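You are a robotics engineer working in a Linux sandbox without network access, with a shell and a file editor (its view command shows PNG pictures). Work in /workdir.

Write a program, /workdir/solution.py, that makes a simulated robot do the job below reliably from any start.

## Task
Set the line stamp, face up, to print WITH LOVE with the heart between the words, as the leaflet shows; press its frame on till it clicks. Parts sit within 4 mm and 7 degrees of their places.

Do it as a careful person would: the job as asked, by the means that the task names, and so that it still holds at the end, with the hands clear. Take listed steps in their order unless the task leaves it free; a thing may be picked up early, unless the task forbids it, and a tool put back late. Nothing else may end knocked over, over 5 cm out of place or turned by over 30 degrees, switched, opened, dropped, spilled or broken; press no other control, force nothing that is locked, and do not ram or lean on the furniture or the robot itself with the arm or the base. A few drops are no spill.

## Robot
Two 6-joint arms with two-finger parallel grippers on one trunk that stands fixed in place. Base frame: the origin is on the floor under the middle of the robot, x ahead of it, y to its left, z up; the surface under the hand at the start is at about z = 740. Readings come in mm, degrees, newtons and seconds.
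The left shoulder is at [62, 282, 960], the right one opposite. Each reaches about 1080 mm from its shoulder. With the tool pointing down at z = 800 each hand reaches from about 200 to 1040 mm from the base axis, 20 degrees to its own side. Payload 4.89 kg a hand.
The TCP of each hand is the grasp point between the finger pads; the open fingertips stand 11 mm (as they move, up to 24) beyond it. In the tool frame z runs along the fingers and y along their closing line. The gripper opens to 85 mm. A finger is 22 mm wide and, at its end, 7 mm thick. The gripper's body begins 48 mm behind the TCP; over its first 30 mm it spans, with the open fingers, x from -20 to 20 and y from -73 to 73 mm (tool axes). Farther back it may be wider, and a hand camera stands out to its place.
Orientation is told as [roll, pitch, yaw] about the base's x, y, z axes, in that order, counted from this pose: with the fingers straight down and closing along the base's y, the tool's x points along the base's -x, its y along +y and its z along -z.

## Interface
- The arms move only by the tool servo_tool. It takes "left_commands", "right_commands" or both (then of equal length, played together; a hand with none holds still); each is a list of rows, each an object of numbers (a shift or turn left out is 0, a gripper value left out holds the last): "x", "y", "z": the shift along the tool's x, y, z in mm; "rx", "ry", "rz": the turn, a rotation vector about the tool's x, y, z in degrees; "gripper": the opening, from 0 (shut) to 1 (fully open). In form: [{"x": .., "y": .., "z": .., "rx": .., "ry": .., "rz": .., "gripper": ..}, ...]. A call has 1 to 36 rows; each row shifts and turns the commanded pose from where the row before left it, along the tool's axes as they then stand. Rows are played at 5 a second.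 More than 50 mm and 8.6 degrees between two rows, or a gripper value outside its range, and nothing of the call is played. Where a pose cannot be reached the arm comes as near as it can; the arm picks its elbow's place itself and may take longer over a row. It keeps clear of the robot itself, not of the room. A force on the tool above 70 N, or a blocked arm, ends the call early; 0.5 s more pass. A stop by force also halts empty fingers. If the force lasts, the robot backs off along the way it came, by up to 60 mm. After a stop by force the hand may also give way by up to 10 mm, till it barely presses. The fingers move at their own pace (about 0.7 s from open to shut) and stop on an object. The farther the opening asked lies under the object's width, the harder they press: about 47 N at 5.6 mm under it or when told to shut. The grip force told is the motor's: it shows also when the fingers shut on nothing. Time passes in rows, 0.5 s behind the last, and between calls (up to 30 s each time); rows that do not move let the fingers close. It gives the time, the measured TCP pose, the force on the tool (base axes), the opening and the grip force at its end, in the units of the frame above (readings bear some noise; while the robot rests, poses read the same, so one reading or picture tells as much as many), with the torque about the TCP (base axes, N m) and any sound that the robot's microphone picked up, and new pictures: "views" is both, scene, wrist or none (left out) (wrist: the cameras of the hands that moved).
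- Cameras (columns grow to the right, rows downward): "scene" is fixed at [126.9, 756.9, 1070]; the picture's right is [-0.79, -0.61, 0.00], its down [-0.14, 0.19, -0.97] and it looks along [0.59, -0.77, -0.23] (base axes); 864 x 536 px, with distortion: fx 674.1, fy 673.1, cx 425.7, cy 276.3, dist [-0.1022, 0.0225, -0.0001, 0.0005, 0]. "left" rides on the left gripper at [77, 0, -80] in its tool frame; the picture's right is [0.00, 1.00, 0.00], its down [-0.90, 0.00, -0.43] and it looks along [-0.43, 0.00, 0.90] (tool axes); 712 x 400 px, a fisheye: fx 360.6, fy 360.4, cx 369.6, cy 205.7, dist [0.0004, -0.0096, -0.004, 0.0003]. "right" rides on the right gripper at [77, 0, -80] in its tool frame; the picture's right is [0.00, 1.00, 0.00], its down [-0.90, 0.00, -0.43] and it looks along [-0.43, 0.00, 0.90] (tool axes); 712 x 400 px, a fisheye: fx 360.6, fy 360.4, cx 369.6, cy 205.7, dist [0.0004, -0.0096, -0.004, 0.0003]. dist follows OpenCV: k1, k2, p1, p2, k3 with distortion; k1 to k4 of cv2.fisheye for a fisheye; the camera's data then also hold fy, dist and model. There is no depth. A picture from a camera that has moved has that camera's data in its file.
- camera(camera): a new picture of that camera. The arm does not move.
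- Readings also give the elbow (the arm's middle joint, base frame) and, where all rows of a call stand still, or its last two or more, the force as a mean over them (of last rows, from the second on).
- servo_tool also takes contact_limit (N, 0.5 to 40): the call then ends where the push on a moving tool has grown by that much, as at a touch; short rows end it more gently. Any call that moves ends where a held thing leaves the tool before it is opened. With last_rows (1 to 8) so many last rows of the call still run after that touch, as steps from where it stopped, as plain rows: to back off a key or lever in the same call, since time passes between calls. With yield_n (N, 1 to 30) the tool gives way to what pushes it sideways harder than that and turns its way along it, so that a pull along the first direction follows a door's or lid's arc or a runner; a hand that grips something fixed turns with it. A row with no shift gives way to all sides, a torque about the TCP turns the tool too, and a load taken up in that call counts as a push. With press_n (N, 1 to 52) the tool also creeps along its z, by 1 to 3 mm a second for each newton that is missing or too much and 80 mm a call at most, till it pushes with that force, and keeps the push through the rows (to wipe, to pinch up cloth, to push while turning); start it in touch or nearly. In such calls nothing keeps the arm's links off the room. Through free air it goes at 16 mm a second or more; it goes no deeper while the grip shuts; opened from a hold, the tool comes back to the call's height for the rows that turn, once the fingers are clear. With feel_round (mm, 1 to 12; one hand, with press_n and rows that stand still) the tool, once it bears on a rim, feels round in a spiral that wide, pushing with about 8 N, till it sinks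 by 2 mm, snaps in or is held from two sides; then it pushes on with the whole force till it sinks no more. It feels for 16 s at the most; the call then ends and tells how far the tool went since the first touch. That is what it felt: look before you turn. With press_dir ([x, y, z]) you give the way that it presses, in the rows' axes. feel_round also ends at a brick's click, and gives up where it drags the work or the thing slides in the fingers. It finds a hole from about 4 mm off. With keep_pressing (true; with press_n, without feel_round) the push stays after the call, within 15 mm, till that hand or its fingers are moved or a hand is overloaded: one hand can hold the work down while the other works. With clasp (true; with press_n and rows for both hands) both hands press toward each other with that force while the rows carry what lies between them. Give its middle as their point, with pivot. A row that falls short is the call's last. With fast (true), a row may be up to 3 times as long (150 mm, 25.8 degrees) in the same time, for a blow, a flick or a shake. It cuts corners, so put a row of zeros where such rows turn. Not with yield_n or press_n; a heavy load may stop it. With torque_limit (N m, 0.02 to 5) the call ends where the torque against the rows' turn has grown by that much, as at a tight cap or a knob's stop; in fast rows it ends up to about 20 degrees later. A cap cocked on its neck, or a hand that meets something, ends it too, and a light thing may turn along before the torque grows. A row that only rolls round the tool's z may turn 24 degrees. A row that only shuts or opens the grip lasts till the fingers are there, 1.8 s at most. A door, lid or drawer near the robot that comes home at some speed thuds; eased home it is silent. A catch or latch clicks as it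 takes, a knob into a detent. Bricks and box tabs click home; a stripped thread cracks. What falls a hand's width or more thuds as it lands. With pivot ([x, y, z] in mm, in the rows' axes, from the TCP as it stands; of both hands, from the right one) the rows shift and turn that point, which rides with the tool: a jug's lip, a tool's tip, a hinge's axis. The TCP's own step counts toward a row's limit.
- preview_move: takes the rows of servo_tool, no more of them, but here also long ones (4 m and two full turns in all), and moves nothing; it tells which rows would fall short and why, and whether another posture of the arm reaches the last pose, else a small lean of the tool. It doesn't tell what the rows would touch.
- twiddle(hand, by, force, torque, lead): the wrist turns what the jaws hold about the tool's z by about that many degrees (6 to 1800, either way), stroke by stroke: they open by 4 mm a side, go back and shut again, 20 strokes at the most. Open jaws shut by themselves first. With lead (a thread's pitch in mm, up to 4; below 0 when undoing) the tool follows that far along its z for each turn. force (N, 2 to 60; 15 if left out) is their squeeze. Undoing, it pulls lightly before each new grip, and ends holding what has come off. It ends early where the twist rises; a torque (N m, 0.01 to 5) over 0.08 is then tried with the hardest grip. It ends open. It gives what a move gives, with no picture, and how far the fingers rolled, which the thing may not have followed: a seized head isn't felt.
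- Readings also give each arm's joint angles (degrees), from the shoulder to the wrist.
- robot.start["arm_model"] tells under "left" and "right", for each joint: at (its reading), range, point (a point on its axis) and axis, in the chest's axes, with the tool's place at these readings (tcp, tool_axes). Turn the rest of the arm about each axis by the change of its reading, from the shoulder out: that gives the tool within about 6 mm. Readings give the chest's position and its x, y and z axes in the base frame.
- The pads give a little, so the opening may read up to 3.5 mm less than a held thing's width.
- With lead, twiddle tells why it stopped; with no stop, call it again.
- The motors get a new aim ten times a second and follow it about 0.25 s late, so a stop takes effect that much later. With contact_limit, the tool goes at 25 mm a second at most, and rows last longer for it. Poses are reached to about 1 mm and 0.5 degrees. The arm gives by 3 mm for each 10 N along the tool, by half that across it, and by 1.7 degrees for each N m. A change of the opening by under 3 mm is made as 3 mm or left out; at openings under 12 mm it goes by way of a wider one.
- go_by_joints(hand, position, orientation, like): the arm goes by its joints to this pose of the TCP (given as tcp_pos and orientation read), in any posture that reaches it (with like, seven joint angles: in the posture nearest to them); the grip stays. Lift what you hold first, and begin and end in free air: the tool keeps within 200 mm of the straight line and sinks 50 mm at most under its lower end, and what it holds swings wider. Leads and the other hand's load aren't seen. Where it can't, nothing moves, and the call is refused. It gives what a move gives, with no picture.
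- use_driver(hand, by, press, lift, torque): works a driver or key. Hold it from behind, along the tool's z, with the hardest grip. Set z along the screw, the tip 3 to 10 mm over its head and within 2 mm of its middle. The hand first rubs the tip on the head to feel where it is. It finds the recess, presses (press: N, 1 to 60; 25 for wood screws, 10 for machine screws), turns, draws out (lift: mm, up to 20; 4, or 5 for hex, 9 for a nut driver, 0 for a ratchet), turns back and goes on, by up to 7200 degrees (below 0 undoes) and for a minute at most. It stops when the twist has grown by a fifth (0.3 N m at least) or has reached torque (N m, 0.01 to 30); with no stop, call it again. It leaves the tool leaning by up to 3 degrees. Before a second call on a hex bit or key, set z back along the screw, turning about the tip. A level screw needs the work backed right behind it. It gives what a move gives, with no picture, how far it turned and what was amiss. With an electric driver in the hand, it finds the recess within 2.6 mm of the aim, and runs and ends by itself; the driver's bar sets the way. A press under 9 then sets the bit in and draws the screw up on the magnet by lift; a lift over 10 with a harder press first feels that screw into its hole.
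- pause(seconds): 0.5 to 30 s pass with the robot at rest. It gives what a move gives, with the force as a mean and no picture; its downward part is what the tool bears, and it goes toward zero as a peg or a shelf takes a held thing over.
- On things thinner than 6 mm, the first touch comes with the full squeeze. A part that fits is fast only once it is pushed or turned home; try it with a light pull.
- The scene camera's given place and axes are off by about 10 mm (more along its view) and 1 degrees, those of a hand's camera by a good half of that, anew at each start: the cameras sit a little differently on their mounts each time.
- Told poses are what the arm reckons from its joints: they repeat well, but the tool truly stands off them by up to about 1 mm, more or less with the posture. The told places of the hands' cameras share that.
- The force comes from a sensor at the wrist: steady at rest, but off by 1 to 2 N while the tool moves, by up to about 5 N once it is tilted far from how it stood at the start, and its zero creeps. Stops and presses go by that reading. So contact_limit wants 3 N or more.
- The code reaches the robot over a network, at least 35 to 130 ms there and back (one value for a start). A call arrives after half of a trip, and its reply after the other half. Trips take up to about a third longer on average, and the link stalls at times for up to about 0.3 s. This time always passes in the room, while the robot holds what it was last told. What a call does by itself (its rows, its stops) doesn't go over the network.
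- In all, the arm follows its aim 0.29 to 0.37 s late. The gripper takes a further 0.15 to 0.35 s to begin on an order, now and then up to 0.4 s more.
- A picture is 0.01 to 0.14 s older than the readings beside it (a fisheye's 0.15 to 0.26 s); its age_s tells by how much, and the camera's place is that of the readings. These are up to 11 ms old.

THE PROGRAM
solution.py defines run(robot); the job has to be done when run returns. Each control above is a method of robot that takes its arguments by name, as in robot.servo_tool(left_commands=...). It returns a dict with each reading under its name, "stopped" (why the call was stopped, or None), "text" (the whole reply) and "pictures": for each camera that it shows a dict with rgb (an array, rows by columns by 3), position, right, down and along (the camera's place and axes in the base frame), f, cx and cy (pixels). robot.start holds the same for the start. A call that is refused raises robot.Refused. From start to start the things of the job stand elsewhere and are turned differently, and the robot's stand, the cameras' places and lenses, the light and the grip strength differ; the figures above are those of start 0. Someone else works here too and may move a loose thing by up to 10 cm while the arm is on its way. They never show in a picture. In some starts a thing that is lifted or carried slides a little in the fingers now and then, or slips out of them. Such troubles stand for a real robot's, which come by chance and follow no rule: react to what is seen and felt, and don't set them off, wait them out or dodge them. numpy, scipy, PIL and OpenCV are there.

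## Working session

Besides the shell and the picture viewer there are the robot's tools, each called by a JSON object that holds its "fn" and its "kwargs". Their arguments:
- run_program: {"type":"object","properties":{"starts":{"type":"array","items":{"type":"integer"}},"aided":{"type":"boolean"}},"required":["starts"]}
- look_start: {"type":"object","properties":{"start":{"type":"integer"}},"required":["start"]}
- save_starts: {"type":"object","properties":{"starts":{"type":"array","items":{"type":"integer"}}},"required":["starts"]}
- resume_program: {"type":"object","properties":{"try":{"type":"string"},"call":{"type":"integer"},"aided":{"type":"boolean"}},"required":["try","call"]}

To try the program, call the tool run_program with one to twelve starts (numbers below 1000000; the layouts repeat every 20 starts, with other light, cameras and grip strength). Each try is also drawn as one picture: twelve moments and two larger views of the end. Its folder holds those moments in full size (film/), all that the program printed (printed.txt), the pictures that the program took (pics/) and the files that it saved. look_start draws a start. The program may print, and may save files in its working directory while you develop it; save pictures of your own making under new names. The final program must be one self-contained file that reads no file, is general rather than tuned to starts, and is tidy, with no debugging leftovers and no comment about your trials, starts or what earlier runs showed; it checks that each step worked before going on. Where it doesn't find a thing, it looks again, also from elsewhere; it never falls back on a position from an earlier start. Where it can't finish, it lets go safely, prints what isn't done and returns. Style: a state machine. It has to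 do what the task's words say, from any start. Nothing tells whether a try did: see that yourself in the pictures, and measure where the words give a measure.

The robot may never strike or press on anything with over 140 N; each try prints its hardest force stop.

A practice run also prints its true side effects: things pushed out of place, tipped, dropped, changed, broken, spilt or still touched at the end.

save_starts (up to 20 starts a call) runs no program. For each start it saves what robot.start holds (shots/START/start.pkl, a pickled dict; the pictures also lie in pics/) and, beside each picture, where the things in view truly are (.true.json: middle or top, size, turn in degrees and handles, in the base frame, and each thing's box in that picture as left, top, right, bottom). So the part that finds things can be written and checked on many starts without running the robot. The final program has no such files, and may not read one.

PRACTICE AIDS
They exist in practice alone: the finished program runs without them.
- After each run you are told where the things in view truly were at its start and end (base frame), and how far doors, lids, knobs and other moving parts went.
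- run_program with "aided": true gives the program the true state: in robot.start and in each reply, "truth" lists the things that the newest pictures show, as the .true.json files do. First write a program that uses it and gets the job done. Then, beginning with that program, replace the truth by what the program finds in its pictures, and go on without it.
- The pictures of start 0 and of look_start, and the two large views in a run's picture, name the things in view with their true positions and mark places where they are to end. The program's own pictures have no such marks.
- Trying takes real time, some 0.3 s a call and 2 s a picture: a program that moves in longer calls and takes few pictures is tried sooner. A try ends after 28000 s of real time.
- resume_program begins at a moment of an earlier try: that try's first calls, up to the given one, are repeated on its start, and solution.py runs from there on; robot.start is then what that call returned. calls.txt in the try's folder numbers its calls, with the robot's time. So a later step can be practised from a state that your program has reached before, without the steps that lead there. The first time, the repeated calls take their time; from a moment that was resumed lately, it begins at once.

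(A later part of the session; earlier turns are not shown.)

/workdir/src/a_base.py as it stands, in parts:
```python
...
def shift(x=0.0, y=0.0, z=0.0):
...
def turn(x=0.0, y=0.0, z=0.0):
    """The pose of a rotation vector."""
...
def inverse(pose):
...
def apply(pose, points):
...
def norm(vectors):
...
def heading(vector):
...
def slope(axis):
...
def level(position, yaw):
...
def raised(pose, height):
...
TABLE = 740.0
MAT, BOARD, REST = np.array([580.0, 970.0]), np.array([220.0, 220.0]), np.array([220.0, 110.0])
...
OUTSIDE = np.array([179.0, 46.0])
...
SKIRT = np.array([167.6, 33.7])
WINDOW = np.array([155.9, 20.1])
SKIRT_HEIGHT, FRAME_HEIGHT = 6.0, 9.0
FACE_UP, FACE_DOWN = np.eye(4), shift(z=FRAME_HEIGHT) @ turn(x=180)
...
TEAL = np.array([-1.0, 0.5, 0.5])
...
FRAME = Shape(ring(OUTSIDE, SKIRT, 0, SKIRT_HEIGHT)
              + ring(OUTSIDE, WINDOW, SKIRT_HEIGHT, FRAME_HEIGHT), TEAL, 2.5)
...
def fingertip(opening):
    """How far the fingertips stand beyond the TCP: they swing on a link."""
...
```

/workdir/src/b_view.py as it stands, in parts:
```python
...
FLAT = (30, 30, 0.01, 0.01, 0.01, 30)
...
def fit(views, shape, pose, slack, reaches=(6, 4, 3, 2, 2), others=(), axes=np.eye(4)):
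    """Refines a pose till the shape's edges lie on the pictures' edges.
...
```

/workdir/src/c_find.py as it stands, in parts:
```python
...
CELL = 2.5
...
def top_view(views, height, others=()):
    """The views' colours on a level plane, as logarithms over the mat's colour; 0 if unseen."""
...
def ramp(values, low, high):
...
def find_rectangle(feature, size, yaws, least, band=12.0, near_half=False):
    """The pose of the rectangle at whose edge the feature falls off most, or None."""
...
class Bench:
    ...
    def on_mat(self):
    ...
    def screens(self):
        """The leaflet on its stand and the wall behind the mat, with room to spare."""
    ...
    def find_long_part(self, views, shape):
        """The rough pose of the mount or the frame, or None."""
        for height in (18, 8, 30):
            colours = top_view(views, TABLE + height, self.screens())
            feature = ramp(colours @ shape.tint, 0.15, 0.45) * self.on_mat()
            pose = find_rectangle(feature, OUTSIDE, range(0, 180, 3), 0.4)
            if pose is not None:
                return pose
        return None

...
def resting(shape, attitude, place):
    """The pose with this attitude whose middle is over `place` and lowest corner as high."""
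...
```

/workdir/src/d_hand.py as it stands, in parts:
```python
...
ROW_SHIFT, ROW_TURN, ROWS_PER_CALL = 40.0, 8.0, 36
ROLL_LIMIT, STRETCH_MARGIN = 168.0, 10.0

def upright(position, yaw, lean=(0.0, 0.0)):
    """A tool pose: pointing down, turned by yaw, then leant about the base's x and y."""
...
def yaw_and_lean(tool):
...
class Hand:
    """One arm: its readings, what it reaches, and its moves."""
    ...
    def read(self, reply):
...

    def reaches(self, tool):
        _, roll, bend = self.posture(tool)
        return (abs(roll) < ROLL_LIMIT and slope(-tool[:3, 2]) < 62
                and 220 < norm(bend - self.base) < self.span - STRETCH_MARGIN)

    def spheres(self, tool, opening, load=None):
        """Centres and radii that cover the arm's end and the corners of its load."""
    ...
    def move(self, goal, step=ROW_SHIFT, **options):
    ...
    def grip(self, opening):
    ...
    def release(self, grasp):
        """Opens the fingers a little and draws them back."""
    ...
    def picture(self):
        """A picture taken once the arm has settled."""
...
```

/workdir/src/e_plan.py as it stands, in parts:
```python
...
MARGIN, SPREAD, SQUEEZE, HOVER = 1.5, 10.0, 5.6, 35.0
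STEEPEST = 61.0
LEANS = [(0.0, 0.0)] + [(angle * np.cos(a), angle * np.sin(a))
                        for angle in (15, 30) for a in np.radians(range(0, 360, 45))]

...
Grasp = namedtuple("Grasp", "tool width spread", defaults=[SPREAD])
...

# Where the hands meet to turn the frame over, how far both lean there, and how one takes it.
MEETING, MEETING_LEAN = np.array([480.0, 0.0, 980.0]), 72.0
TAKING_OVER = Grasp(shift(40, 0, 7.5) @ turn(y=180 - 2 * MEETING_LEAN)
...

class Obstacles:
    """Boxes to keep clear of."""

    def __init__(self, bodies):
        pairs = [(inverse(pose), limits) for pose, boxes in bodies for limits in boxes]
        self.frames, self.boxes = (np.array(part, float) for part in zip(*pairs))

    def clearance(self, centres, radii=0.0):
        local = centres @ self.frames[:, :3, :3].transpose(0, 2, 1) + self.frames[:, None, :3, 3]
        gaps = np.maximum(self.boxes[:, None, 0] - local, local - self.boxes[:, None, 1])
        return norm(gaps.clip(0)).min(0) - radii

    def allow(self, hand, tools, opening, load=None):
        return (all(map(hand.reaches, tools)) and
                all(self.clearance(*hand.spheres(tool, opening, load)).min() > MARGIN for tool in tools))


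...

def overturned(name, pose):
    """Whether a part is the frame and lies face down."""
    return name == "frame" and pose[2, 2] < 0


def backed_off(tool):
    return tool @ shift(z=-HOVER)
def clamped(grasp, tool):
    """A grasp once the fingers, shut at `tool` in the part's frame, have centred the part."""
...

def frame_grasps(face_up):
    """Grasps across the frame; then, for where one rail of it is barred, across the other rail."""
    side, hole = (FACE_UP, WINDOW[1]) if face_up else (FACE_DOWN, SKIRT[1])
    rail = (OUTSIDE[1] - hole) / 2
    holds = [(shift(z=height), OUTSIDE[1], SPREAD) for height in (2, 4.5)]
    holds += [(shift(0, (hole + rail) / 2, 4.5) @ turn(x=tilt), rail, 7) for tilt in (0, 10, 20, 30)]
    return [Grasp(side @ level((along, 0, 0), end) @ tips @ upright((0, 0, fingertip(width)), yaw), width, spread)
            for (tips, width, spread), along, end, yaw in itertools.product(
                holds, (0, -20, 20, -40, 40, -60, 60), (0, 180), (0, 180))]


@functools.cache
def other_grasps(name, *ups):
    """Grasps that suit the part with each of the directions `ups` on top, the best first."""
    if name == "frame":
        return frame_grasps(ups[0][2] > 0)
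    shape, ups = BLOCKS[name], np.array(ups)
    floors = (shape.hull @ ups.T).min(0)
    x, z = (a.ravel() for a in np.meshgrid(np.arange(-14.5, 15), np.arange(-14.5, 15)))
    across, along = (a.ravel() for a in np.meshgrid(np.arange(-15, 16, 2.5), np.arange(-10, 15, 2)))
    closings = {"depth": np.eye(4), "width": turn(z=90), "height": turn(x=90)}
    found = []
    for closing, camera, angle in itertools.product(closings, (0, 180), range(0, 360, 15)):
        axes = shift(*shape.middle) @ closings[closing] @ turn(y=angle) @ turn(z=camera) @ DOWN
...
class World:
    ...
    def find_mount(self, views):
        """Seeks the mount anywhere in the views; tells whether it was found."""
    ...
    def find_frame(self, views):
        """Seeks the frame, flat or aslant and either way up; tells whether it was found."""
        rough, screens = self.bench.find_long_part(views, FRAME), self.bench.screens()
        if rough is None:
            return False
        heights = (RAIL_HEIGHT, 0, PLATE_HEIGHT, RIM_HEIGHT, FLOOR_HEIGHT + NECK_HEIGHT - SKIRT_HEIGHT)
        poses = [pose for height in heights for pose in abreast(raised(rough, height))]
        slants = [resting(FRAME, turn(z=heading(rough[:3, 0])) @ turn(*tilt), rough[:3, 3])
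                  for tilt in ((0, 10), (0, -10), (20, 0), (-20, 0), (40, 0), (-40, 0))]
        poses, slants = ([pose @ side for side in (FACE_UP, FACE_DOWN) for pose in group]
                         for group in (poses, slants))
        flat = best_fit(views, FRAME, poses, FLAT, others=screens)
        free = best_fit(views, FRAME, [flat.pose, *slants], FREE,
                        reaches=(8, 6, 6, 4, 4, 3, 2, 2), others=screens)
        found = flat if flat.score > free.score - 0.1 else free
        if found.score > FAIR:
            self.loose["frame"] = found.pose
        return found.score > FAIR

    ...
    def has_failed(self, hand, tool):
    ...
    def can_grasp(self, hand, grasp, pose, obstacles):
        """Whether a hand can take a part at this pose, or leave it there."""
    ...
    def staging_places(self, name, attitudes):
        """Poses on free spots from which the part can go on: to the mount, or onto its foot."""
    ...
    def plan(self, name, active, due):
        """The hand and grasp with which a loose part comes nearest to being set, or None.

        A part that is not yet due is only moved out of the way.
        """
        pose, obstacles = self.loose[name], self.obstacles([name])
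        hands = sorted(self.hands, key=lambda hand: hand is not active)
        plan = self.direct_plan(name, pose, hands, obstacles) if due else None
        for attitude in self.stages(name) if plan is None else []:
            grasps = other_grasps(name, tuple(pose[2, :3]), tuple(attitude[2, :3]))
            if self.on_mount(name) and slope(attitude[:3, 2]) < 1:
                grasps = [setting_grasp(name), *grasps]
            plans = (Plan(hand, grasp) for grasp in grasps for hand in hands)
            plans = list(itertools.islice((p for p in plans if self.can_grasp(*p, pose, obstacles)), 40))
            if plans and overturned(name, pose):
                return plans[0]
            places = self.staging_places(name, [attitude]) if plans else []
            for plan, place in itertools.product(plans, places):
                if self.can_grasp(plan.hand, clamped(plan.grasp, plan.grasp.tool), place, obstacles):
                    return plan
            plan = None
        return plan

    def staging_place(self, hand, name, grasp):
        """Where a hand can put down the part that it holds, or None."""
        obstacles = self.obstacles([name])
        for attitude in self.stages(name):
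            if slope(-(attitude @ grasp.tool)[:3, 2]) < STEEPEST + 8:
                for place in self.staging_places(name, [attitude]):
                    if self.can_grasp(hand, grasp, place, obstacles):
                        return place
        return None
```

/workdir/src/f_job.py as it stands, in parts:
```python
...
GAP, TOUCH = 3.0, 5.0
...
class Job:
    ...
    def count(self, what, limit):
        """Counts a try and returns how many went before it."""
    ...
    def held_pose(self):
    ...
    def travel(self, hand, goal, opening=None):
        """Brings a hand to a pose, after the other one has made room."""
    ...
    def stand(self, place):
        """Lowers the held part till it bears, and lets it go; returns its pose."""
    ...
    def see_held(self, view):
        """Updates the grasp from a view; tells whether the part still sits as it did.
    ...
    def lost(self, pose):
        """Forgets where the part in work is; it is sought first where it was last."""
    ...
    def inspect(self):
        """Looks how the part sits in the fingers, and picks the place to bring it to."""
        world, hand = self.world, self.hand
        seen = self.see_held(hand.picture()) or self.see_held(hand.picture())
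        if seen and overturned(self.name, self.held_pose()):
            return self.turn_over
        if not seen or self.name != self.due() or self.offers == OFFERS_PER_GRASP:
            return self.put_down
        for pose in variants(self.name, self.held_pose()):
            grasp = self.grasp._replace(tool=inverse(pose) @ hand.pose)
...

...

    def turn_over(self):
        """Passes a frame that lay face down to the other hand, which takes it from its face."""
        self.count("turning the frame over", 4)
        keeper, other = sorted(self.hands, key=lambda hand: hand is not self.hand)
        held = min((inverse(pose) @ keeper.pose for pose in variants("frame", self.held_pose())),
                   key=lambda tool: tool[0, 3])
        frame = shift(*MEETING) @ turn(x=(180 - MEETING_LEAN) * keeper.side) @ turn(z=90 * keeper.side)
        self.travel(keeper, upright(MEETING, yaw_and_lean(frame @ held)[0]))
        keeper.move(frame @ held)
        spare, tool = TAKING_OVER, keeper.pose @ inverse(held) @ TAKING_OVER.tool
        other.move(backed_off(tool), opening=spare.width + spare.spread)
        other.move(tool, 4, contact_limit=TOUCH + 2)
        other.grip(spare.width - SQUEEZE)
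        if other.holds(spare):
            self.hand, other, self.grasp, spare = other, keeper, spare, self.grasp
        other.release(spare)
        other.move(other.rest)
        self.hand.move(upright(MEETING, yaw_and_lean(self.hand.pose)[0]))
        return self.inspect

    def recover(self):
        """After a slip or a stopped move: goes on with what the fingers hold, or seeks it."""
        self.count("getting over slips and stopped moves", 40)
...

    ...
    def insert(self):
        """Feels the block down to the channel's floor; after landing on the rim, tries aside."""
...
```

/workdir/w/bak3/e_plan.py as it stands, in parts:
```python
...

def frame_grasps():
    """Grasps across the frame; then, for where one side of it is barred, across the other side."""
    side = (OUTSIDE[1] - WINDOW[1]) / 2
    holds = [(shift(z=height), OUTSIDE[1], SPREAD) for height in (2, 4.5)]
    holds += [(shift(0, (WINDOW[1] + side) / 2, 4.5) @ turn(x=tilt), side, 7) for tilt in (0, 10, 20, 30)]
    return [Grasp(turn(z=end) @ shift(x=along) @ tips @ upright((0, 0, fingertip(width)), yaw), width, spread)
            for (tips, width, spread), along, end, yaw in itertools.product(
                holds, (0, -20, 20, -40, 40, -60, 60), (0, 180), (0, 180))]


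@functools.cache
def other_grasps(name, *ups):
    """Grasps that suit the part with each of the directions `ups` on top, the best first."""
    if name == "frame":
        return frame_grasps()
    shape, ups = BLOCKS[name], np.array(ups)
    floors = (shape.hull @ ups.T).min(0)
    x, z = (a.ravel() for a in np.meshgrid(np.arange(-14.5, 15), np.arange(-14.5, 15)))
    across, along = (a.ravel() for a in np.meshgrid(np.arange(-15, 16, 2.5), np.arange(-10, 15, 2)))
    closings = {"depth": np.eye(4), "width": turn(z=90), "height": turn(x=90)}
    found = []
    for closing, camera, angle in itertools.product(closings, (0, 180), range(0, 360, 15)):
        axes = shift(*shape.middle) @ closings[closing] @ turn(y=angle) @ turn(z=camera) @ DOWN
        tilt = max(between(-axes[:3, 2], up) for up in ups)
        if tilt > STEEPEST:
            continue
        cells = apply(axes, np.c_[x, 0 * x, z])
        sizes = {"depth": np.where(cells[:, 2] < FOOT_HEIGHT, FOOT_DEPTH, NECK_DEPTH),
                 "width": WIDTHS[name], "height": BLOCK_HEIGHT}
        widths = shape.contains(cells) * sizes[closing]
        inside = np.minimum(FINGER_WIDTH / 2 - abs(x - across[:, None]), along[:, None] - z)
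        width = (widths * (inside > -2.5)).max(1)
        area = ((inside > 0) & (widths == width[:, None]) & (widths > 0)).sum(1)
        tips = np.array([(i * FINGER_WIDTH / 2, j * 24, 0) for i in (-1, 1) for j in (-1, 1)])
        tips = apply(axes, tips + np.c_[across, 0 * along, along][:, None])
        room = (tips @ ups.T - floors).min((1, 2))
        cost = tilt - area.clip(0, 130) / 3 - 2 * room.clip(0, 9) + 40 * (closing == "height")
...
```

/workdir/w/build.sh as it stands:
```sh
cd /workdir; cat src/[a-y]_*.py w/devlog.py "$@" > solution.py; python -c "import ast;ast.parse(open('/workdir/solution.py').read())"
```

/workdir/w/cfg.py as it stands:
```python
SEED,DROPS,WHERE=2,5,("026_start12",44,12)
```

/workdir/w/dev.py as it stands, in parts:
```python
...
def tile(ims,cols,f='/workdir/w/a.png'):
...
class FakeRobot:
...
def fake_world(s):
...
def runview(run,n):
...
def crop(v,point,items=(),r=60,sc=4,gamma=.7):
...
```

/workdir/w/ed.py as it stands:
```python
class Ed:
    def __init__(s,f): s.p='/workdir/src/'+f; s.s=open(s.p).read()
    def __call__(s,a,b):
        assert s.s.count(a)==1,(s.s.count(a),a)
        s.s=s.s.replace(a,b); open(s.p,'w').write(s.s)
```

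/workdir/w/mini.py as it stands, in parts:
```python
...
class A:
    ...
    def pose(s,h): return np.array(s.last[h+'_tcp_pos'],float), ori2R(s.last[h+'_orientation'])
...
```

```bash
cd /workdir && grep -E "^[A-Z]|DROP|TRUE|PLAN|STAGED" runs/028_start12/log.txt | grep -vE "^(IDENTIFY|PUZZLE|CHOOSE|CHECK_ROW|DEVISE|APPROACH|PICK)" | cut -c1-130 | head -60; grep -A22 -m1 "^TURN_OVER" runs/028_start12/log.txt | cut -c1-190
```

```text
SURVEY frame t=0 cpu=0
SURVEY frame t=822 cpu=3
SURVEY frame t=856 cpu=6
SURVEY frame t=891 cpu=9
SURVEY frame t=926 cpu=12
SURVEY frame t=960 cpu=15
SURVEY frame t=995 cpu=18
SURVEY frame t=1030 cpu=21
SURVEY frame t=1064 cpu=24
SURVEY frame t=1099 cpu=27
SURVEY frame t=1134 cpu=30
SURVEY frame t=1168 cpu=33
SURVEY frame t=1203 cpu=36
SURVEY frame t=1239 cpu=39
SURVEY frame t=1273 cpu=42
SURVEY frame t=1308 cpu=45
SURVEY frame t=1343 cpu=48
WIND_UP frame t=1343 cpu=48
```

```bash
cd /workdir && cat > w/t42.py <<'E'
exec(open('w/dev.py').read())
ims=[]
for run,n0 in [('028_start12',1)]:
    vs=[runview(run,n) for n in range(n0,n0+8)]; t=vs[-1].d['truth']['stamp frame']; b=vs[-1].world.bench
    res=[]
    for h in (8,18,30):
        colours = top_view(vs, TABLE + h, b.screens())
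        feature = ramp(colours @ TEAL, 0.15, 0.45) * b.on_mat()
        res.append(max([l for l in np.arange(.1,.9,.04) if find_rectangle(feature, OUTSIDE, range(0,180,6), l) is not None],default=0))
        c=int((t['centre'][0]-350)/CELL); r=int((t['centre'][1]+680)/CELL)
        a=np.clip(np.exp(colours)*150,0,255).astype(np.uint8)[r-30:r+30,c-50:c+50]; f=np.dstack([np.uint8(feature*255)[r-30:r+30,c-50:c+50]]*3)
        ims.append(cv2.resize(np.vstack([a,f]),None,fx=3,fy=3,interpolation=0))
    print(n0,t['centre'],t['tilt'],np.array(res))
    ims+=[crop(vs[k],t['centre'],r=75,sc=2) for k in (3,6,7)]
tile(ims,3)
E
python w/t42.py
```

```text
1 [697.0, -54.0, 763.0] 90 [0.18 0.18 0.26]
```

View /workdir/w/a.png

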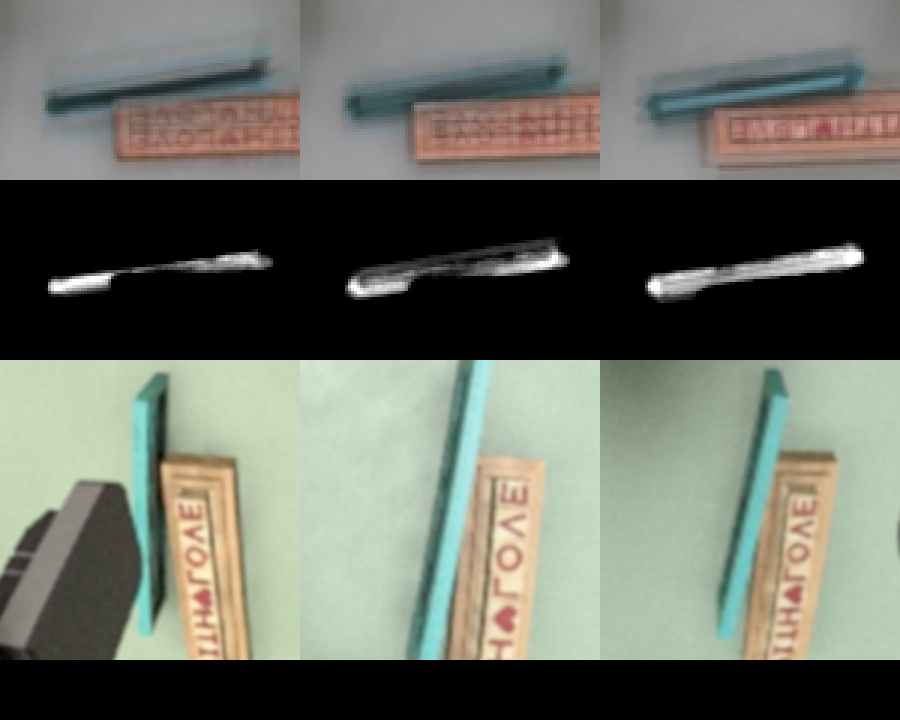

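```bash
cd /workdir && python - <<'E'
import sys; sys.path.insert(0,'w')
from ed import Ed
c=Ed('c_find.py')
c('''        """The rough pose of the mount or the frame, or None."""
        for height in (18, 8, 30):
''','''        """The rough pose of the mount or the frame, which may stand on its edge; or None."""
        length, depth = OUTSIDE
        for height, width in (18, depth), (8, depth), (30, depth), (30, 16):
''')
c('''            pose = find_rectangle(feature, OUTSIDE, range(0, 180, 3), 0.4)
''','''            pose = find_rectangle(feature, (length, width), range(0, 180, 3), 0.4)
''')
e=Ed('e_plan.py')
s=e.s
i=s.index('def frame_grasps'); j=s.index('@functools.cache')
e(s[i:j],'''def frame_grasps():
    """Grasps across the frame or one of its rails: from its face, from behind, from its edge."""
    holds = []
    for side, hole in (FACE_UP, WINDOW[1]), (FACE_DOWN, SKIRT[1]):
        rail = (OUTSIDE[1] - hole) / 2
        holds += [(side @ shift(z=height), OUTSIDE[1], SPREAD) for height in (2, 4.5)]
        holds += [(side @ shift(0, (hole + rail) / 2, 4.5) @ turn(x=tilt), rail, 7) for tilt in (0, 10, 20, 30)]
    holds.append((shift(0, WINDOW[1] / 2 + 3, FRAME_HEIGHT / 2) @ turn(x=-90), FRAME_HEIGHT, SPREAD))
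    return [Grasp(level((along, 0, 0), end) @ tips @ upright((0, 0, fingertip(width)), yaw), width, spread)
            for (tips, width, spread), along, end, yaw in itertools.product(
                holds, (0, -20, 20, -40, 40, -60, 60), (0, 180), (0, 180))]


def needs_turning(name, grasp):
    """Whether a grasp takes the frame from behind or from its edge, so that it can't be laid down."""
    return name == "frame" and grasp.tool[2, 2] > -0.5


def handover(giver, taker, grasp):
    """The pose in which a hand holds the frame out and the grasp of the other one; or None."""
    width, turns = OUTSIDE[1], (0, 180)
    for tilt, along, end, camera, yaw in itertools.product((0, 36), (40, 60), turns, turns, range(0, 360, 30)):
        tips = turn(z=end) @ shift(along, 0, 2 + tilt / 6.5) @ turn(y=tilt)
        taking = Grasp(tips @ upright((0, 0, fingertip(width)), camera), width, 2 * SPREAD)
        given = upright(MEETING, yaw, (-MEETING_LEAN * giver.side, 0))
        taken = given @ inverse(grasp.tool) @ taking.tool
        ours, our_radii = giver.spheres(given, grasp.width + grasp.spread)
        theirs, their_radii = taker.spheres(taken, taking.width + taking.spread)
        if ((norm(ours[:, None] - theirs) - our_radii[:, None] - their_radii).min() > 10
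                and taken[1, 2] * taker.side < -0.2
                and giver.reaches(given, MEETING_LEAN + 1) and taker.reaches(taken, MEETING_LEAN + 1)):
            return given, taking
    return None


''')
e('frame_grasps(ups[0][2] > 0)','frame_grasps()')
e('''def overturned(name, pose):
    """Whether a part is the frame and lies face down."""
    return name == "frame" and pose[2, 2] < 0


''','')
s=e.s
i=s.index('\n# Where the hands meet'); j=s.index('\n\nclass Obstacles')
e(s[i:j],'')
e('''STEEPEST = 61.0
''','''STEEPEST = 61.0
MEETING, MEETING_LEAN = (480.0, 0.0, 980.0), 72.0
''')
e('''            if plans and overturned(name, pose):
                return plans[0]
''','')
e('''                if self.can_grasp(plan.hand, clamped(plan.grasp, plan.grasp.tool), place, obstacles):
''','''                held = clamped(plan.grasp, plan.grasp.tool)
                if needs_turning(name, held) or self.can_grasp(plan.hand, held, place, obstacles):
''')
e('''        slants = [resting(FRAME, turn(z=heading(rough[:3, 0])) @ turn(*tilt), rough[:3, 3])
                  for tilt in ((0, 10), (0, -10), (20, 0), (-20, 0), (40, 0), (-40, 0))]
''','''        tilts = [turn(y=10), turn(y=-10), *(turn(x=roll) for roll in (20, -20, 40, -40, 65, -65, 90))]
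        slants = [resting(FRAME, turn(z=heading(rough[:3, 0])) @ tilt, rough[:3, 3]) for tilt in tilts]
''')
d=Ed('d_hand.py')
d('''    def reaches(self, tool):''','''    def reaches(self, tool, lean=62):''')
d('slope(-tool[:3, 2]) < 62','slope(-tool[:3, 2]) < lean')
f=Ed('f_job.py')
f('''        if seen and overturned(self.name, self.held_pose()):
''','''        if seen and needs_turning(self.name, self.grasp):
''')
s=f.s
i=s.index('    def turn_over'); j=s.index('    def recover')
f(s[i:j],'''    def turn_over(self):
        """Passes a frame that fell on its face or edge to the other hand, face up."""
        self.count("turning the frame over", 4)
        giver, other = sorted(self.hands, key=lambda hand: hand is not self.hand)
        meeting = handover(giver, other, self.grasp)
        if meeting is None:
            return self.put_down
        given, grasp = meeting
        self.travel(giver, upright(MEETING, yaw_and_lean(given)[0]))
        giver.move(given)
        tool = self.held_pose() @ grasp.tool
        other.move(backed_off(backed_off(tool)), opening=grasp.width + grasp.spread)
        other.move(tool, 4, contact_limit=TOUCH + 2)
        other.grip(grasp.width - SQUEEZE)
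        if other.holds(grasp):
            (self.hand, self.grasp), (other, grasp) = (other, grasp), (giver, self.grasp)
        other.release(grasp)
        other.move(other.rest)
        self.hand.move(upright(MEETING, yaw_and_lean(self.hand.pose)[0]))
        return self.inspect

''')
E
cat > w/t43.py <<'E'
exec(open('w/dev.py').read())
for run,n0 in [('028_start12',1),('028_start12',9),('026_start12',45),('026_start12',61)]:
    vs=[runview(run,n) for n in range(n0,n0+8)]; w=vs[-1].world
    r=FakeRobot(12); w.hands=[Hand(r,'left'),Hand(r,'right')]
    t0=time.time(); print(w.find_frame(vs),round(time.time()-t0)); print(w.find_mount(vs)); P=w.loose['frame']; t=vs[-1].d['truth']['stamp frame']
    print(apply(P,FRAME.middle),round(heading(P[:3,0])),round(slope(P[:3,2])),t['centre'],t['tilt'],fit(vs,FRAME,P,FLAT,(2,)).score)
    p=w.plan('frame',w.hands[1],True); print('  ', p and (p.hand.name,p.grasp.width,p.grasp.tool[:3,3],slope(-p.grasp.tool[:3,2]),slope(-(P@p.grasp.tool)[:3,2])))
res=Counter(); t0=time.time()
for g in frame_grasps():
    g=clamped(g,g.tool)
    if not needs_turning('frame',g): continue
    for a,b in (w.hands,w.hands[::-1]):
        m=handover(a,b,g)
        if m is None: res[g.width,None]+=1; print('none',a.name,g.width,g.tool[:3,3]); continue
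        tk=m[0]@inverse(g.tool)@m[1].tool
        res[round(g.width),round(yaw_and_lean(m[0])[0]),round(slope(-tk[:3,2])),round(slope(-m[1].tool[:3,2])),bool(a.reaches(upright(MEETING,yaw_and_lean(m[0])[0]))),bool(b.reaches(upright(MEETING,yaw_and_lean(tk)[0])))]+=1
for k in sorted(res,key=str): print(k,res[k])
print(time.time()-t0)
E
python w/t43.py
```

```text
True 40
True
[697.25 -55.44 762.87] 171 90 [697.0, -54.0, 763.0] 90 0.5307016340360935
   ('right', 9.0, array([ -0.  , -37.02,   4.5 ]), np.float64(90.0), np.float64(0.36427559308196017))
True 37
True
[697.72 -55.29 763.13] 171 90 [697.0, -54.0, 763.0] 90 0.5626327375772969
   ('right', 9.0, array([ -0.  , -37.02,   4.5 ]), np.float64(90.0), np.float64(0.24499831416500298))
True 12
True
[719.87  31.1  744.5 ] 3 180 [720.0, 32.0, 744.0] 180 0.73715720242976
   ('right', np.float64(46.0), array([ 60.  ,  -0.  , -14.51]), np.float64(179.9999189679299), np.float64(0.002693860156757883))
True 18
True
[ 720.83 -316.53  757.26] 101 167 [721.0, -315.0, 756.0] 167 0.7253169070855465
   ('right', np.float64(46.0), array([  0.  ,  -0.  , -14.51]), np.float64(179.9999189679299), np.float64(12.862288519577612))
(46, -90, 72, 36, True, True) 56
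(46, 90, 72, 36, True, True) 56
(6, -90, 72, 36, True, True) 112
(6, 90, 72, 36, True, True) 112
(9, 0, 18, 0, True, True) 28
(9, 150, 35, 0, True, True) 7
(9, 180, 18, 0, True, True) 21
20.469504833221436
```

```bash
cd /workdir && python - <<'E'
import sys; sys.path.insert(0,'w')
from ed import Ed
f=Ed('f_job.py')
f('''        pose = self.stand(place)
        if self.name != "frame":
            return self.lost(pose)
        self.world.loose["frame"] = place
        return self.choose
''','''        return self.lost(self.stand(place))
''')
E
sh w/build.sh w/resume.py w/cfg.py w/fdrop.py
```

```text
(no output)
```

{"fn": "resume_program", "kwargs": {"try": "026_start12", "call": 494, "aided": true}}

```text
start 12: the program ran to its end; ended at 1557 s after 466 calls; force stops 0; side effects: type frame on the floor; picture: runs/029_start12/film.png
truly, at the start (base frame, mm): stamp mount middle [743.0, -31.0, 752.0], turned -179.0 degrees; letter w type block middle [756.0, 231.0, 758.0], turned -54.0 degrees; letter i type block middle [730.0, 31.0, 752.0], turned -61.0 degrees; letter t type block middle [773.0, 64.0, 752.0], turned 172.0 degrees; letter h type block middle [599.0, 318.0, 752.0], turned 129.0 degrees; heart type block middle [688.0, 46.0, 752.0], turned 9.0 degrees; letter l type block middle [802.0, 178.0, 758.0], turned 144.0 degrees; letter o type block middle [594.0, 208.0, 752.0], turned -79.0 degrees; letter v type block middle [588.0, 267.0, 752.0], turned -149.0 degrees; letter e type block middle [738.0, 287.0, 758.0], turned 19.0 degrees; stamp frame middle [695.0, -349.0, 757.0], turned -58.0 degrees; type board middle [745.0, 247.0, 743.0], turned -90.0 degrees; frame rest middle [695.0, -349.0, 746.0], turned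 -58.0 degrees
truly, at the end (base frame, mm): stamp mount middle [754.0, -24.0, 752.0], turned 178.0 degrees; letter w type block middle [820.0, -27.0, 767.0], turned -2.0 degrees; letter i type block middle [803.0, -26.0, 767.0], turned -2.0 degrees; letter t type block middle [789.0, -25.0, 767.0], turned -2.0 degrees; letter h type block middle [772.0, -25.0, 767.0], turned 178.0 degrees; heart type block middle [753.0, -24.0, 767.0], turned -2.0 degrees; letter l type block middle [736.0, -23.0, 767.0], turned -2.0 degrees; letter o type block middle [719.0, -23.0, 767.0], turned -2.0 degrees; letter v type block middle [701.0, -22.0, 767.0], turned -2.0 degrees; letter e type block middle [685.0, -21.0, 767.0], turned -3.0 degrees; stamp frame middle [279.0, -270.0, 4.0], turned 27.0 degrees; front panel middle [683.0, -758.0, 779.0], turned 90.0 degrees; end wall middle [775.0, -727.0, 783.0], turned -90.0 degrees
Not done (getting over slips and stopped moves: no success in 40 tries). Still to be set: frame.
```

```bash
cd /workdir && grep -vE "^(IDENTIFY|PUZZLE|CHOOSE)" runs/029_start12/log.txt | awk '/^DEVISE/{p=1} p' | cut -c1-200 | head -50;  grep -E "^[A-Z]" runs/029_start12/log.txt | awk '{print $1}' | uniq -c | tail -n +8 | head -30 | tr '\n' ' '
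```

```text
DEVISE frame t=861 cpu=44
   PLAN right 9.0 [ -0. -37.   5.] 90
APPROACH frame t=861 cpu=44
   mv r 17 [697.7 -55.3 835.6] err [ 0.02  0.56 -0.95 -0.06  0.03  0.2 ] op 19.2 sq 0 F [-1.2 -0.7 -0.4]   
   view 11 right
   fit frame 0.81/335 [698.2 -50.3 762.6 171.4  90.3] moved [ 0.19  0.   -0.61  0.   -0.13 -0.  ]
PICK frame t=867 cpu=44
   mv r 1 [697.6 -55.2 827.1] err [-0.06 -0.01 -0.46 -0.06  0.03  0.23] op 19.2 sq 0 F [-0.3 -0.7 -0.6]   
   mv r 7 [697.6 -55.3 799.1] err [-0.11 -0.27  0.54 -0.06  0.03 -0.27] op 19.2 sq 0 F [ 0.   0.  -0.6] 7.0  
   mv r 0 [697.6 -55.3 799.1] err  op 8.8 sq 36 F [-0.2  0.  -0.3]   
   mv r 5 [697.2 -55.2 848.2] err [ 0.41  0.05 -0.58 -0.    0.    0.  ] op 8.8 sq 37 F [ 0.1 -0.1 -1.6]   
INSPECT frame t=874 cpu=44
   view 12 right
   fit frame 0.86/132 [697.7 -50.5 810.5 171.4  90.4] moved [-0.01  1.01  0.03  0.    0.27 -2.97]
   view 13 right
   fit frame 0.86/97 [697.7 -50.5 810.1 171.4  90.4] moved [-0.01  0.41  0.02  0.    0.01 -0.66]
TURN_OVER frame t=876 cpu=45
   mv r 21 [480.4   0.5 979.9] err [ 0.1  -0.63  0.1   0.    0.    0.2 ] op 8.8 sq 37 F [ 0.7 -0.7 -3. ]   
   mv r 10 [480.4   0.3 980.3] err [ 0.16 -0.53  0.19 -0.34 -0.09  0.19] op 8.8 sq 37 F [-0.8 -1.1 -2.2]   
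   mv l 15 [ 558.5   50.8 1020. ] err [-0.28 -0.16  3.24 -0.38 -0.08  0.12] op 66.0 sq 0 F [-1.7  0.5  1.7]   
   mv l 17 [525.5  33.7 965.8] err [-0.61  0.73 -1.05 -0.05 -0.25 -0.29] op 66.0 sq 0 F [-1.6  0.5  1.8] 7.0  
   mv l 0 [525.9  33.8 965.7] err  op 46.8 sq 44 F [-0.5  2.7  1.7]   
   mv r 0 [480.8   0.5 980.2] err  op 18.8 sq 0 F [-0.9 -0.9 -1.3]   
   mv r 3 [480.8 -33.7 991.1] err [ 0.04  0.23 -0.89  0.1  -0.    0.  ] op 18.8 sq 0 F [-1.9 -1.1 -0.8]   
   mv r 28 [ 430.4 -600.  1021.9] err [-0.4  0.  -1.9  0.4  0.2  0.2] op 18.8 sq 0 F [-0.3 -0.8 -1. ]   
   mv l 5 [479.7  -0.1 980.5] err [ 0.28 -0.14 -0.5   0.1  -0.3   0.22] op 46.5 sq 42 F [-0.4  1.6 -0.2]   
INSPECT frame t=905 cpu=45
   view 14 left
   fit frame 0.58/317 [444.1   4.2 954.9  -7.2   1. ] moved [ 4.45 -0.66 -2.03 -0.01 -0.76  0.98]
   view 15 left
   fit frame 0.58/317 [444.8   4.1 954.8  -7.3   0.7] moved [ 0.76 -0.01 -0.14  0.    0.25 -0.05]
PUT_DOWN frame t=907 cpu=45
   mv l 20 [ 777.5 -131.8  800.7] err [-0.77 -0.17  0.65 -0.1   0.29  0.17] op 46.5 sq 43 F [-0.4  1.1  0.1]   
   mv l 11 [ 776.8 -132.1  769.7] err [-0.33  0.68  0.47 -0.    0.    0.  ] op 46.5 sq 43 F [-0.6  1.   0.3] 5.0  
   mv l 9 [ 777.9 -132.5  766.7] err [ 0.13 -0.42 -5.53 -0.1  -0.2  -0.1 ] op 46.5 sq 43 F [-0.1  0.7  0.7] 4 stopped in row 9 (left hand): the force on the tool changed by as much 
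   mv l 0 [ 777.9 -132.5  766.8] err  op 66.0 sq 0 F [-0.2  0.6  0.3]   
   mv l 3 [ 777.8 -132.2  801.7] err [ 0.07  0.23  0.1   0.1   0.   -0.1 ] op 66.0 sq 0 F [-0.7  1.2 -0.9]   
SURVEY frame t=921 cpu=45
   mv l 17 [ 492.5  398.7 1060.4] err [ 2.53 -1.3  -0.05 -0.19 -0.2  -0.1 ] op 85.2 sq 0 F [-0.7 -0.5  0.5]   
   view 16 left
   mv l 6 [ 715.   400.2 1058.9] err [-0.15  0.2   1.09  0.2   0.   -0.  ] op 85.2 sq 0 F [-1.3  1.   0.1]   
   view 17 left
   mv l 6 [ 715.1  179.3 1059.9] err [-0.11 -0.7   0.09  0.01  0.   -0.1 ] op 85.2 sq 0 F [-0.8  1.1  0.2]   
   view 18 left
   mv l 6 [ 495.5  140.2 1060.1] err [-0.48  0.2  -0.17  0.01 -0.1  -0.1 ] op 85.2 sq 0 F [-0.6  0.   0.6]   
   view 19 left
   mv l 12 [ 430.6  600.2 1020.5] err [-0.6  0.2 -0.5 -0.1  0.1  0.3] op 85.2 sq 0 F [-0.7 -0.1  0.3]   
   mv r 6 [ 495.  -399.5 1060.2] err [ 0.03  0.5  -0.2   0.1   0.   -0.  ] op 85.2 sq 0 F [-0.6 -1.2 -1.5]   
   view 20 right
   mv r 6 [ 714.4 -399.7 1059.3] err [ 0.5   0.3   0.78  0.1   0.1  -0.  ] op 85.2 sq 0 F [-1.4 -0.3 -0.7]   
      1 APPROACH       1 PICK       1 INSPECT       1 TURN_OVER       1 INSPECT       1 PUT_DOWN       1 IDENTIFY       1 PUZZLE       1 CHOOSE       1 SURVEY       1 IDENTIFY       1 PUZZLE       1 CHOOSE       1 CHECK_ROW       1 DEVISE       1 APPROACH       1 PICK       1 INSPECT       1 DROP       1 RECOVER       1 IDENTIFY       1 PUZZLE       1 CHOOSE       1 SURVEY       1 IDENTIFY       1 PUZZLE       1 CHOOSE       1 CHECK_ROW       1 DEVISE       1 APPROACH 
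```

```bash
cd /workdir && grep -E "^[A-Z]|TRUE|PLAN" runs/029_start12/log.txt | grep -vE "^(IDENTIFY|PUZZLE|CHOOSE|CHECK_ROW|DEVISE|APPROACH|PICK|SURVEY|INSPECT)" | cut -c1-130 | head -40; n=$(grep -n "^TURN_OVER" runs/029_start12/log.txt | tail -1 | cut -d: -f1); sed -n "$((n-8)),$((n+20))p" runs/029_start12/log.txt | cut -c1-230
```

```text
   TRUE ([697.0, -54.0, 763.0], -9.0, 90) believed [698. -55. 763.] 171 90
   PLAN right 9.0 [ -0. -37.   5.] 90
TURN_OVER frame t=876 cpu=45
PUT_DOWN frame t=907 cpu=45
   TRUE ([777.0, -168.0, 744.0], -90.0, 0) believed [ 777. -169.  744.] 90 0
   PLAN right 46.0 [-20.   0.  24.] 0
DROP 0 [-25. -36.] x
RECOVER frame t=986 cpu=55
   TRUE ([795.0, 28.0, 744.0], -2.0, 0) believed [795.  26. 745.] -2 0
   PLAN right 12.95 [ 0. 17. 28.] 0
PUT_DOWN frame t=1053 cpu=65
RECOVER frame t=1058 cpu=65
   TRUE ([803.0, -262.0, 748.0], 5.0, 2) believed [ 803. -263.  748.] 5 2
   PLAN right 46.0 [-20.   0.  24.] 0
DROP 2 [5. 3.] x
RECOVER frame t=1132 cpu=76
   TRUE ([754.0, 3.0, 761.0], -2.0, 51) believed [755.   2. 761.] 178 52
   PLAN left 12.95 [-20.  17.  28.] 0
PUT_DOWN frame t=1219 cpu=101
   TRUE ([777.0, -167.0, 744.0], -180.0, 0) believed [ 778. -169.  745.] 0 0
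   PLAN right 46.0 [-20.   0.  24.] 0
DROP 0 [-5. 14.] x
RECOVER frame t=1311 cpu=111
   TRUE ([753.0, 54.0, 744.0], 173.0, 180) believed [754.  52. 744.] 173 180
   PLAN right 46.0 [  0.  -0. -15.] 180
RECOVER frame t=1382 cpu=127
   TRUE ([753.0, 51.0, 744.0], 174.0, 180) believed [753.  50. 744.] 174 180
   PLAN right 46.0 [  0.  -0. -15.] 180
TURN_OVER frame t=1455 cpu=144
PUT_DOWN frame t=1486 cpu=144
RECOVER frame t=1486 cpu=144
PUT_DOWN frame t=1487 cpu=144
RECOVER frame t=1487 cpu=144
PUT_DOWN frame t=1488 cpu=145
RECOVER frame t=1488 cpu=145
PUT_DOWN frame t=1490 cpu=145
RECOVER frame t=1490 cpu=145
PUT_DOWN frame t=1491 cpu=145
RECOVER frame t=1491 cpu=145
PUT_DOWN frame t=1492 cpu=145
PICK frame t=1447 cpu=143
   mv r 1 [753.7  49.6 790.5] err [ 0.15  0.55 -0.    0.1  -0.2  -0.19] op 55.5 sq 0 F [ 0.  -1.1 -1.9]   
   mv r 7 [753.9  51.  763.5] err [ 0.21 -0.86 -0.   -0.3  -0.    0.31] op 55.5 sq 0 F [-0.5 -1.2 -1. ] 7.0  
   mv r 0 [753.9  50.9 763.7] err  op 46.0 sq 38 F [-0.9 -1.7 -0.1]   
   mv r 5 [754.4  51.2 811.3] err [ 0.46 -0.35  0.41 -0.    0.    0.  ] op 46.0 sq 38 F [-0.7 -0.9 -3.1]   
INSPECT frame t=1454 cpu=144
   view 99 right
   fit frame 0.57/558 [754.4  51.1 796.7 174.4 179.6] moved [-0.23 -0.08 -0.2   0.    0.33 -0.47]
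TURN_OVER frame t=1455 cpu=144
   mv r 17 [480.6  -1.3 981.1] err [ 1.3 -0.6 -1.1 -0.3  0.1  0. ] op 46.0 sq 28 F [ 0.1 -0.4 -1.9]   
   mv r 10 [479.2   0.5 981.1] err [-1.2   0.8   0.14  0.   -0.    0.  ] op 46.0 sq 28 F [-0.1 -1.3 -2.3]   
   mv l 21 [ 477.4  119.9 1042.4] err [-0.15 -0.94  0.    0.06 -0.14 -0.25] op 66.0 sq 0 F [-0.6 -0.5 -0.9]   
   mv l 18 [ 479.6   53.1 1019.9] err [-0.41  0.92  0.5  -0.1   0.06  0.08] op 66.0 sq 0 F [-0.4 -0.1 -0.6] 7.0  
   mv l 0 [ 479.6   53.3 1019.9] err  op 46.0 sq 39 F [ 0.  -0.7 -0.4]   
   mv r 0 [479.5   0.4 980.6] err  op 56.5 sq 0 F [-0.9 -0.7 -1.4]   
   mv r 3 [480.  -33.2 990.8] err [ 0.74 -0.56 -0.11 -0.   -0.1   0.03] op 56.5 sq 0 F [-0.4 -0.5 -0.8]   
   mv r 21 [ 431.2 -600.1 1018.7] err [-1.2 -0.1  1.3 -0.3 -0.1 -0.2] op 56.5 sq 0 F [ 0.3  0.1 -1.2]   
   mv l 9 [480.5   0.3 979.9] err [ 0.3   0.5   0.1   0.    0.1  -0.06] op 46.0 sq 39 F [-1.1  1.   0.1]   
INSPECT frame t=1484 cpu=144
   view 100 left
   fit frame 0.71/321 [480.3  30.9 934.3 -89.4  36.8] moved [ 1.19 -0.3   6.11  0.4  -0.77  0.56]
   view 101 left
   fit frame 0.70/321 [480.2  30.9 934.5 -89.4  36.9] moved [ 0.09 -0.01  0.16 -0.02 -0.18 -0.03]
PUT_DOWN frame t=1486 cpu=144
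RECOVER frame t=1486 cpu=144
INSPECT frame t=1486 cpu=144
   view 102 left
   fit frame 0.72/322 [480.2  30.9 934.4 -89.4  36.7] moved [-0.07  0.01 -0.1   0.01  0.22  0.01]
PUT_DOWN frame t=1487 cpu=144
```

```bash
cd /workdir && python - <<'E'
import sys; sys.path.insert(0,'w')
from ed import Ed
d=Ed('d_hand.py')
d('def reaches(self, tool, lean=62):','def reaches(self, tool):')
d('slope(-tool[:3, 2]) < lean','slope(-tool[:3, 2]) < LEAN_LIMIT')
d('ROLL_LIMIT, STRETCH_MARGIN = 168.0, 10.0','ROLL_LIMIT, LEAN_LIMIT, STRETCH_MARGIN = 168.0, 73.0, 10.0')
e=Ed('e_plan.py')
s=e.s
i=s.index('def handover'); j=s.index('@functools.cache')
e(s[i:j],'')
e('''MEETING, MEETING_LEAN = (480.0, 0.0, 980.0), 72.0
''','')
e('''                for place in self.staging_places(name, [attitude]):
                    if self.can_grasp(hand, grasp, place, obstacles):
                        return place
        return None
''','''                for lift, place in itertools.product((0, 5, 10), self.staging_places(name, [attitude])):
                    if self.can_grasp(hand, grasp, raised(place, lift), obstacles):
                        return raised(place, lift)
        return None

    def handover(self, giver, taker, grasp):
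        """The pose in which a hand holds the frame out over the mat, and the other's grasp; or None."""
        meeting, airspace = apply(self.bench.mat, (120 - MAT[0] / 2, 0, 200)), self.airspace()
        for taking, yaw in itertools.product(taking_grasps(), range(0, 360, 30)):
            given = upright(meeting, yaw, ((1 - LEAN_LIMIT) * giver.side, 0))
            taken = given @ inverse(grasp.tool) @ taking.tool
            both = [(giver, given, grasp.width + grasp.spread), (taker, taken, taking.width + taking.spread)]
            (ours, our_radii), (theirs, their_radii) = (hand.spheres(*pose) for hand, *pose in both)
            room = (norm(ours[:, None] - theirs) - our_radii[:, None] - their_radii).min()
            from_own_side = taken[1, 2] * taker.side < -0.2
            if room > 10 and from_own_side and all(airspace.allow(h, [t], o) for h, t, o in both):
                return given, taking
        return None
''')
e('''        """Where a hand can put down the part that it holds, or None."""
''','''        """Where a hand can put down the part that it holds, or None.

        The place is a little higher where the fingertips stand out under the part.
        """
''')
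e('''def needs_turning(name, grasp):''','''def taking_grasps():
    """Grasps with which a hand takes the frame's face from the other hand, upright or leaning out."""
    width = OUTSIDE[1]
    return [Grasp(turn(z=end) @ shift(along, 0, height) @ turn(y=tilt) @ upright((0, 0, fingertip(width)), yaw),
                  width, 2 * SPREAD)
            for (tilt, height), along, end, yaw in itertools.product(
                ((0, 2), (36, 7.5)), (40, 60), (0, 180), (0, 180))]


def needs_turning(name, grasp):''')
f=Ed('f_job.py')
f('''        meeting = handover(giver, other, self.grasp)
''','''        meeting = self.world.handover(giver, other, self.grasp)
''')
f('''        self.travel(giver, upright(MEETING, yaw_and_lean(given)[0]))
        giver.move(given)
''','''        self.travel(giver, upright(given[:3, 3], yaw_and_lean(given)[0]))
        giver.move(given)
        self.see_held(giver.picture())
''')
f('''        self.hand.move(upright(MEETING, yaw_and_lean(self.hand.pose)[0]))
''','''        self.hand.move(upright(given[:3, 3], yaw_and_lean(self.hand.pose)[0]))
''')
E
cat > w/t43.py <<'E'
exec(open('w/dev.py').read())
for s in (12,15,18,0,7):
    w,T=fake_world(s); w.loose={}
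    res=Counter(); t0=time.time()
    for g in frame_grasps()[::3]:
        g=clamped(g,g.tool)
        if not needs_turning('frame',g): continue
        for a,b in (w.hands,w.hands[::-1]):
            m=w.handover(a,b,g)
            if m is None: res[g.width,None]+=1; continue
            tk=m[0]@inverse(g.tool)@m[1].tool; P=m[0]@inverse(g.tool)
            res[round(g.width),round(slope(-tk[:3,2])),bool(a.reaches(upright(m[0][:3,3],yaw_and_lean(m[0])[0]))),bool(b.reaches(upright(m[0][:3,3],yaw_and_lean(tk)[0]))),int(apply(P,FRAME.hull)[:,2].min()>790)]+=1
    print(s,m[0][:3,3],w.bench.leaflet[:3,3],dict(res),round(time.time()-t0))
E
python w/t43.py; grep -n "TURN_OVER" -B30 runs/029_start12/log.txt | grep -E "view|^[0-9]+.SURVEY" | tail -5; grep -E " 138[0-9]\." runs/029_start12/calls.txt; grep -n -A6 "RECOVER frame t=1382" runs/029_start12/log.txt | cut -c1-100;  grep -B3 "RECOVER frame t=1382" runs/029_start12/log.txt | cut -c1-100; grep -A9 "RECOVER frame t=1382" runs/029_start12/log.txt | grep view
```

```text
12 [667.5 -50.  940. ] [902.52  -1.4  740.  ] {(46, 72, True, True, 1): 38, (6, 72, True, True, 1): 74, (9, 18, True, True, 1): 15, (9, 35, False, True, 1): 4, (9, 35, True, True, 1): 1} 8
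15 [520. -50. 940.] [720.02 -96.4  740.  ] {(46, 72, True, True, 1): 38, (6, 72, True, True, 1): 74, (9, 18, True, True, 1): 15, (9, 35, False, True, 1): 3, (9, 35, True, True, 1): 2} 8
18 [520.   0. 940.] [770.01 -24.3  740.  ] {(46, 72, True, True, 1): 38, (6, 72, True, True, 1): 74, (9, 18, True, True, 1): 18, (9, 35, True, True, 1): 2} 8
0 [617.5 -50.  940. ] [870.01 -39.3  740.  ] {(46, 72, True, True, 1): 38, (6, 72, True, True, 1): 74, (9, 18, True, True, 1): 15, (9, 35, False, True, 1): 3, (9, 35, True, True, 1): 2} 8
7 [ 667.5 -100.   940. ] [ 905.15 -109.01  740.  ] {(46, 72, True, True, 1): 38, (6, 72, True, True, 1): 74, (9, 18, True, True, 1): 18, (9, 35, True, True, 1): 2} 8
59-   view 13 right
502-   view 96 right
514-   view 97 right
522-   view 98 right
530-   view 99 right
820 1381.3 s servo_tool
821 1382.2 s servo_tool
822 1382.3 s camera
823 1384.2 s servo_tool
824 1385.5 s servo_tool
469:RECOVER frame t=1382 cpu=127
470-   mv r 0 [753.9  52.7 811. ] err  op 56.0 sq 0 F [-0.1 -0.4 -1.8]   
471-   mv r 3 [754.   52.7 846.1] err [ 0.16  0.11 -0.1  -0.    0.    0.  ] op 56.0 sq 0 F [-0.6 -0.
472-IDENTIFY frame t=1386 cpu=127
473-PUZZLE frame t=1386 cpu=127
474-CHOOSE frame t=1386 cpu=127
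475-SURVEY frame t=1386 cpu=127
   mv r 5 [753.8  52.6 810.9] err [ 0.22  0.17  0.81 -0.    0.1   0.  ] op 40.0 sq 0 F [-0.1 -0.3 -1
INSPECT frame t=1381 cpu=127
   view 87 right
RECOVER frame t=1382 cpu=127
   view 88 left
```

```bash
cd /workdir && python - <<'E'
import sys; sys.path.insert(0,'w')
from ed import Ed
e=Ed('e_plan.py')
e('''            both = [(giver, given, grasp.width + grasp.spread), (taker, taken, taking.width + taking.spread)]
            (ours, our_radii), (theirs, their_radii) = (hand.spheres(*pose) for hand, *pose in both)
            room = (norm(ours[:, None] - theirs) - our_radii[:, None] - their_radii).min()
            from_own_side = taken[1, 2] * taker.side < -0.2
            if room > 10 and from_own_side and all(airspace.allow(h, [t], o) for h, t, o in both):
                return given, taking
''','''            ours, our_radii = giver.spheres(given, grasp.opening)
            theirs, their_radii = taker.spheres(taken, taking.opening)
            room = (norm(ours[:, None] - theirs) - our_radii[:, None] - their_radii).min()
            from_own_side = taken[1, 2] * taker.side < -0.2
            if (room > 10 and from_own_side and not self.has_failed(giver, given)
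                    and airspace.allow(giver, [given], grasp.opening)
                    and airspace.allow(taker, [taken], taking.opening)):
                return given, taking
''')
e('''# The tool's pose in the part's frame, the width held, and how much wider the fingers open.
Grasp = namedtuple("Grasp", "tool width spread", defaults=[SPREAD])
Plan = namedtuple("Plan", "hand grasp")
''','''Plan = namedtuple("Plan", "hand grasp")


class Grasp(namedtuple("Grasp", "tool width spread", defaults=[SPREAD])):
    """The tool's pose in the part's frame, the width held, and how much wider the fingers open."""

    @property
    def opening(self):
        return self.width + self.spread
''')
e('''[tool, backed_off(tool)], grasp.width + grasp.spread))''','''[tool, backed_off(tool)], grasp.opening))''')
e('''        start, ends = hand.pose, []
''','''        start, ends, front = hand.pose, [], self.bench.mat[0, 3] - MAT[0] / 2 + 50
''')
e('450 - stop[0, 3]','front - stop[0, 3]')
d=Ed('d_hand.py')
d('self.grip(grasp.width + grasp.spread)','self.grip(grasp.opening)')
f=Ed('f_job.py')
f('''        self.travel(giver, upright(given[:3, 3], yaw_and_lean(given)[0]))
        giver.move(given)
''','''        self.travel(giver, given)
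''')
f('''        self.hand.move(upright(given[:3, 3], yaw_and_lean(self.hand.pose)[0]))
''','')
f('opening=grasp.width + grasp.spread)','opening=grasp.opening)')
f('grasp.tool), grasp.width + grasp.spread)','grasp.tool), grasp.opening)')
E
grep -n "spread" src/*.py | cut -c1-140; echo 'SEED,DROPS,WHERE=5,4,("029_start12",87,12)' > w/cfg.py; sh w/build.sh w/resume.py w/cfg.py w/fdrop.py
```

```text
src/e_plan.py:14:class Grasp(namedtuple("Grasp", "tool width spread", defaults=[SPREAD])):
src/e_plan.py:19:        return self.width + self.spread
src/e_plan.py:89:    return [Grasp(level((along, 0, 0), end) @ tips @ upright((0, 0, fingertip(width)), yaw), width, spread)
src/e_plan.py:90:            for (tips, width, spread), along, end, yaw in itertools.product(
src/e_plan.py:135:        for k, spread in itertools.product(np.flatnonzero((area > 45) & (room > 2)), (SPREAD, 7)):
src/e_plan.py:137:            found.append((cost[k] - 8 * spread, Grasp(tool, float(width[k]), spread)))
```

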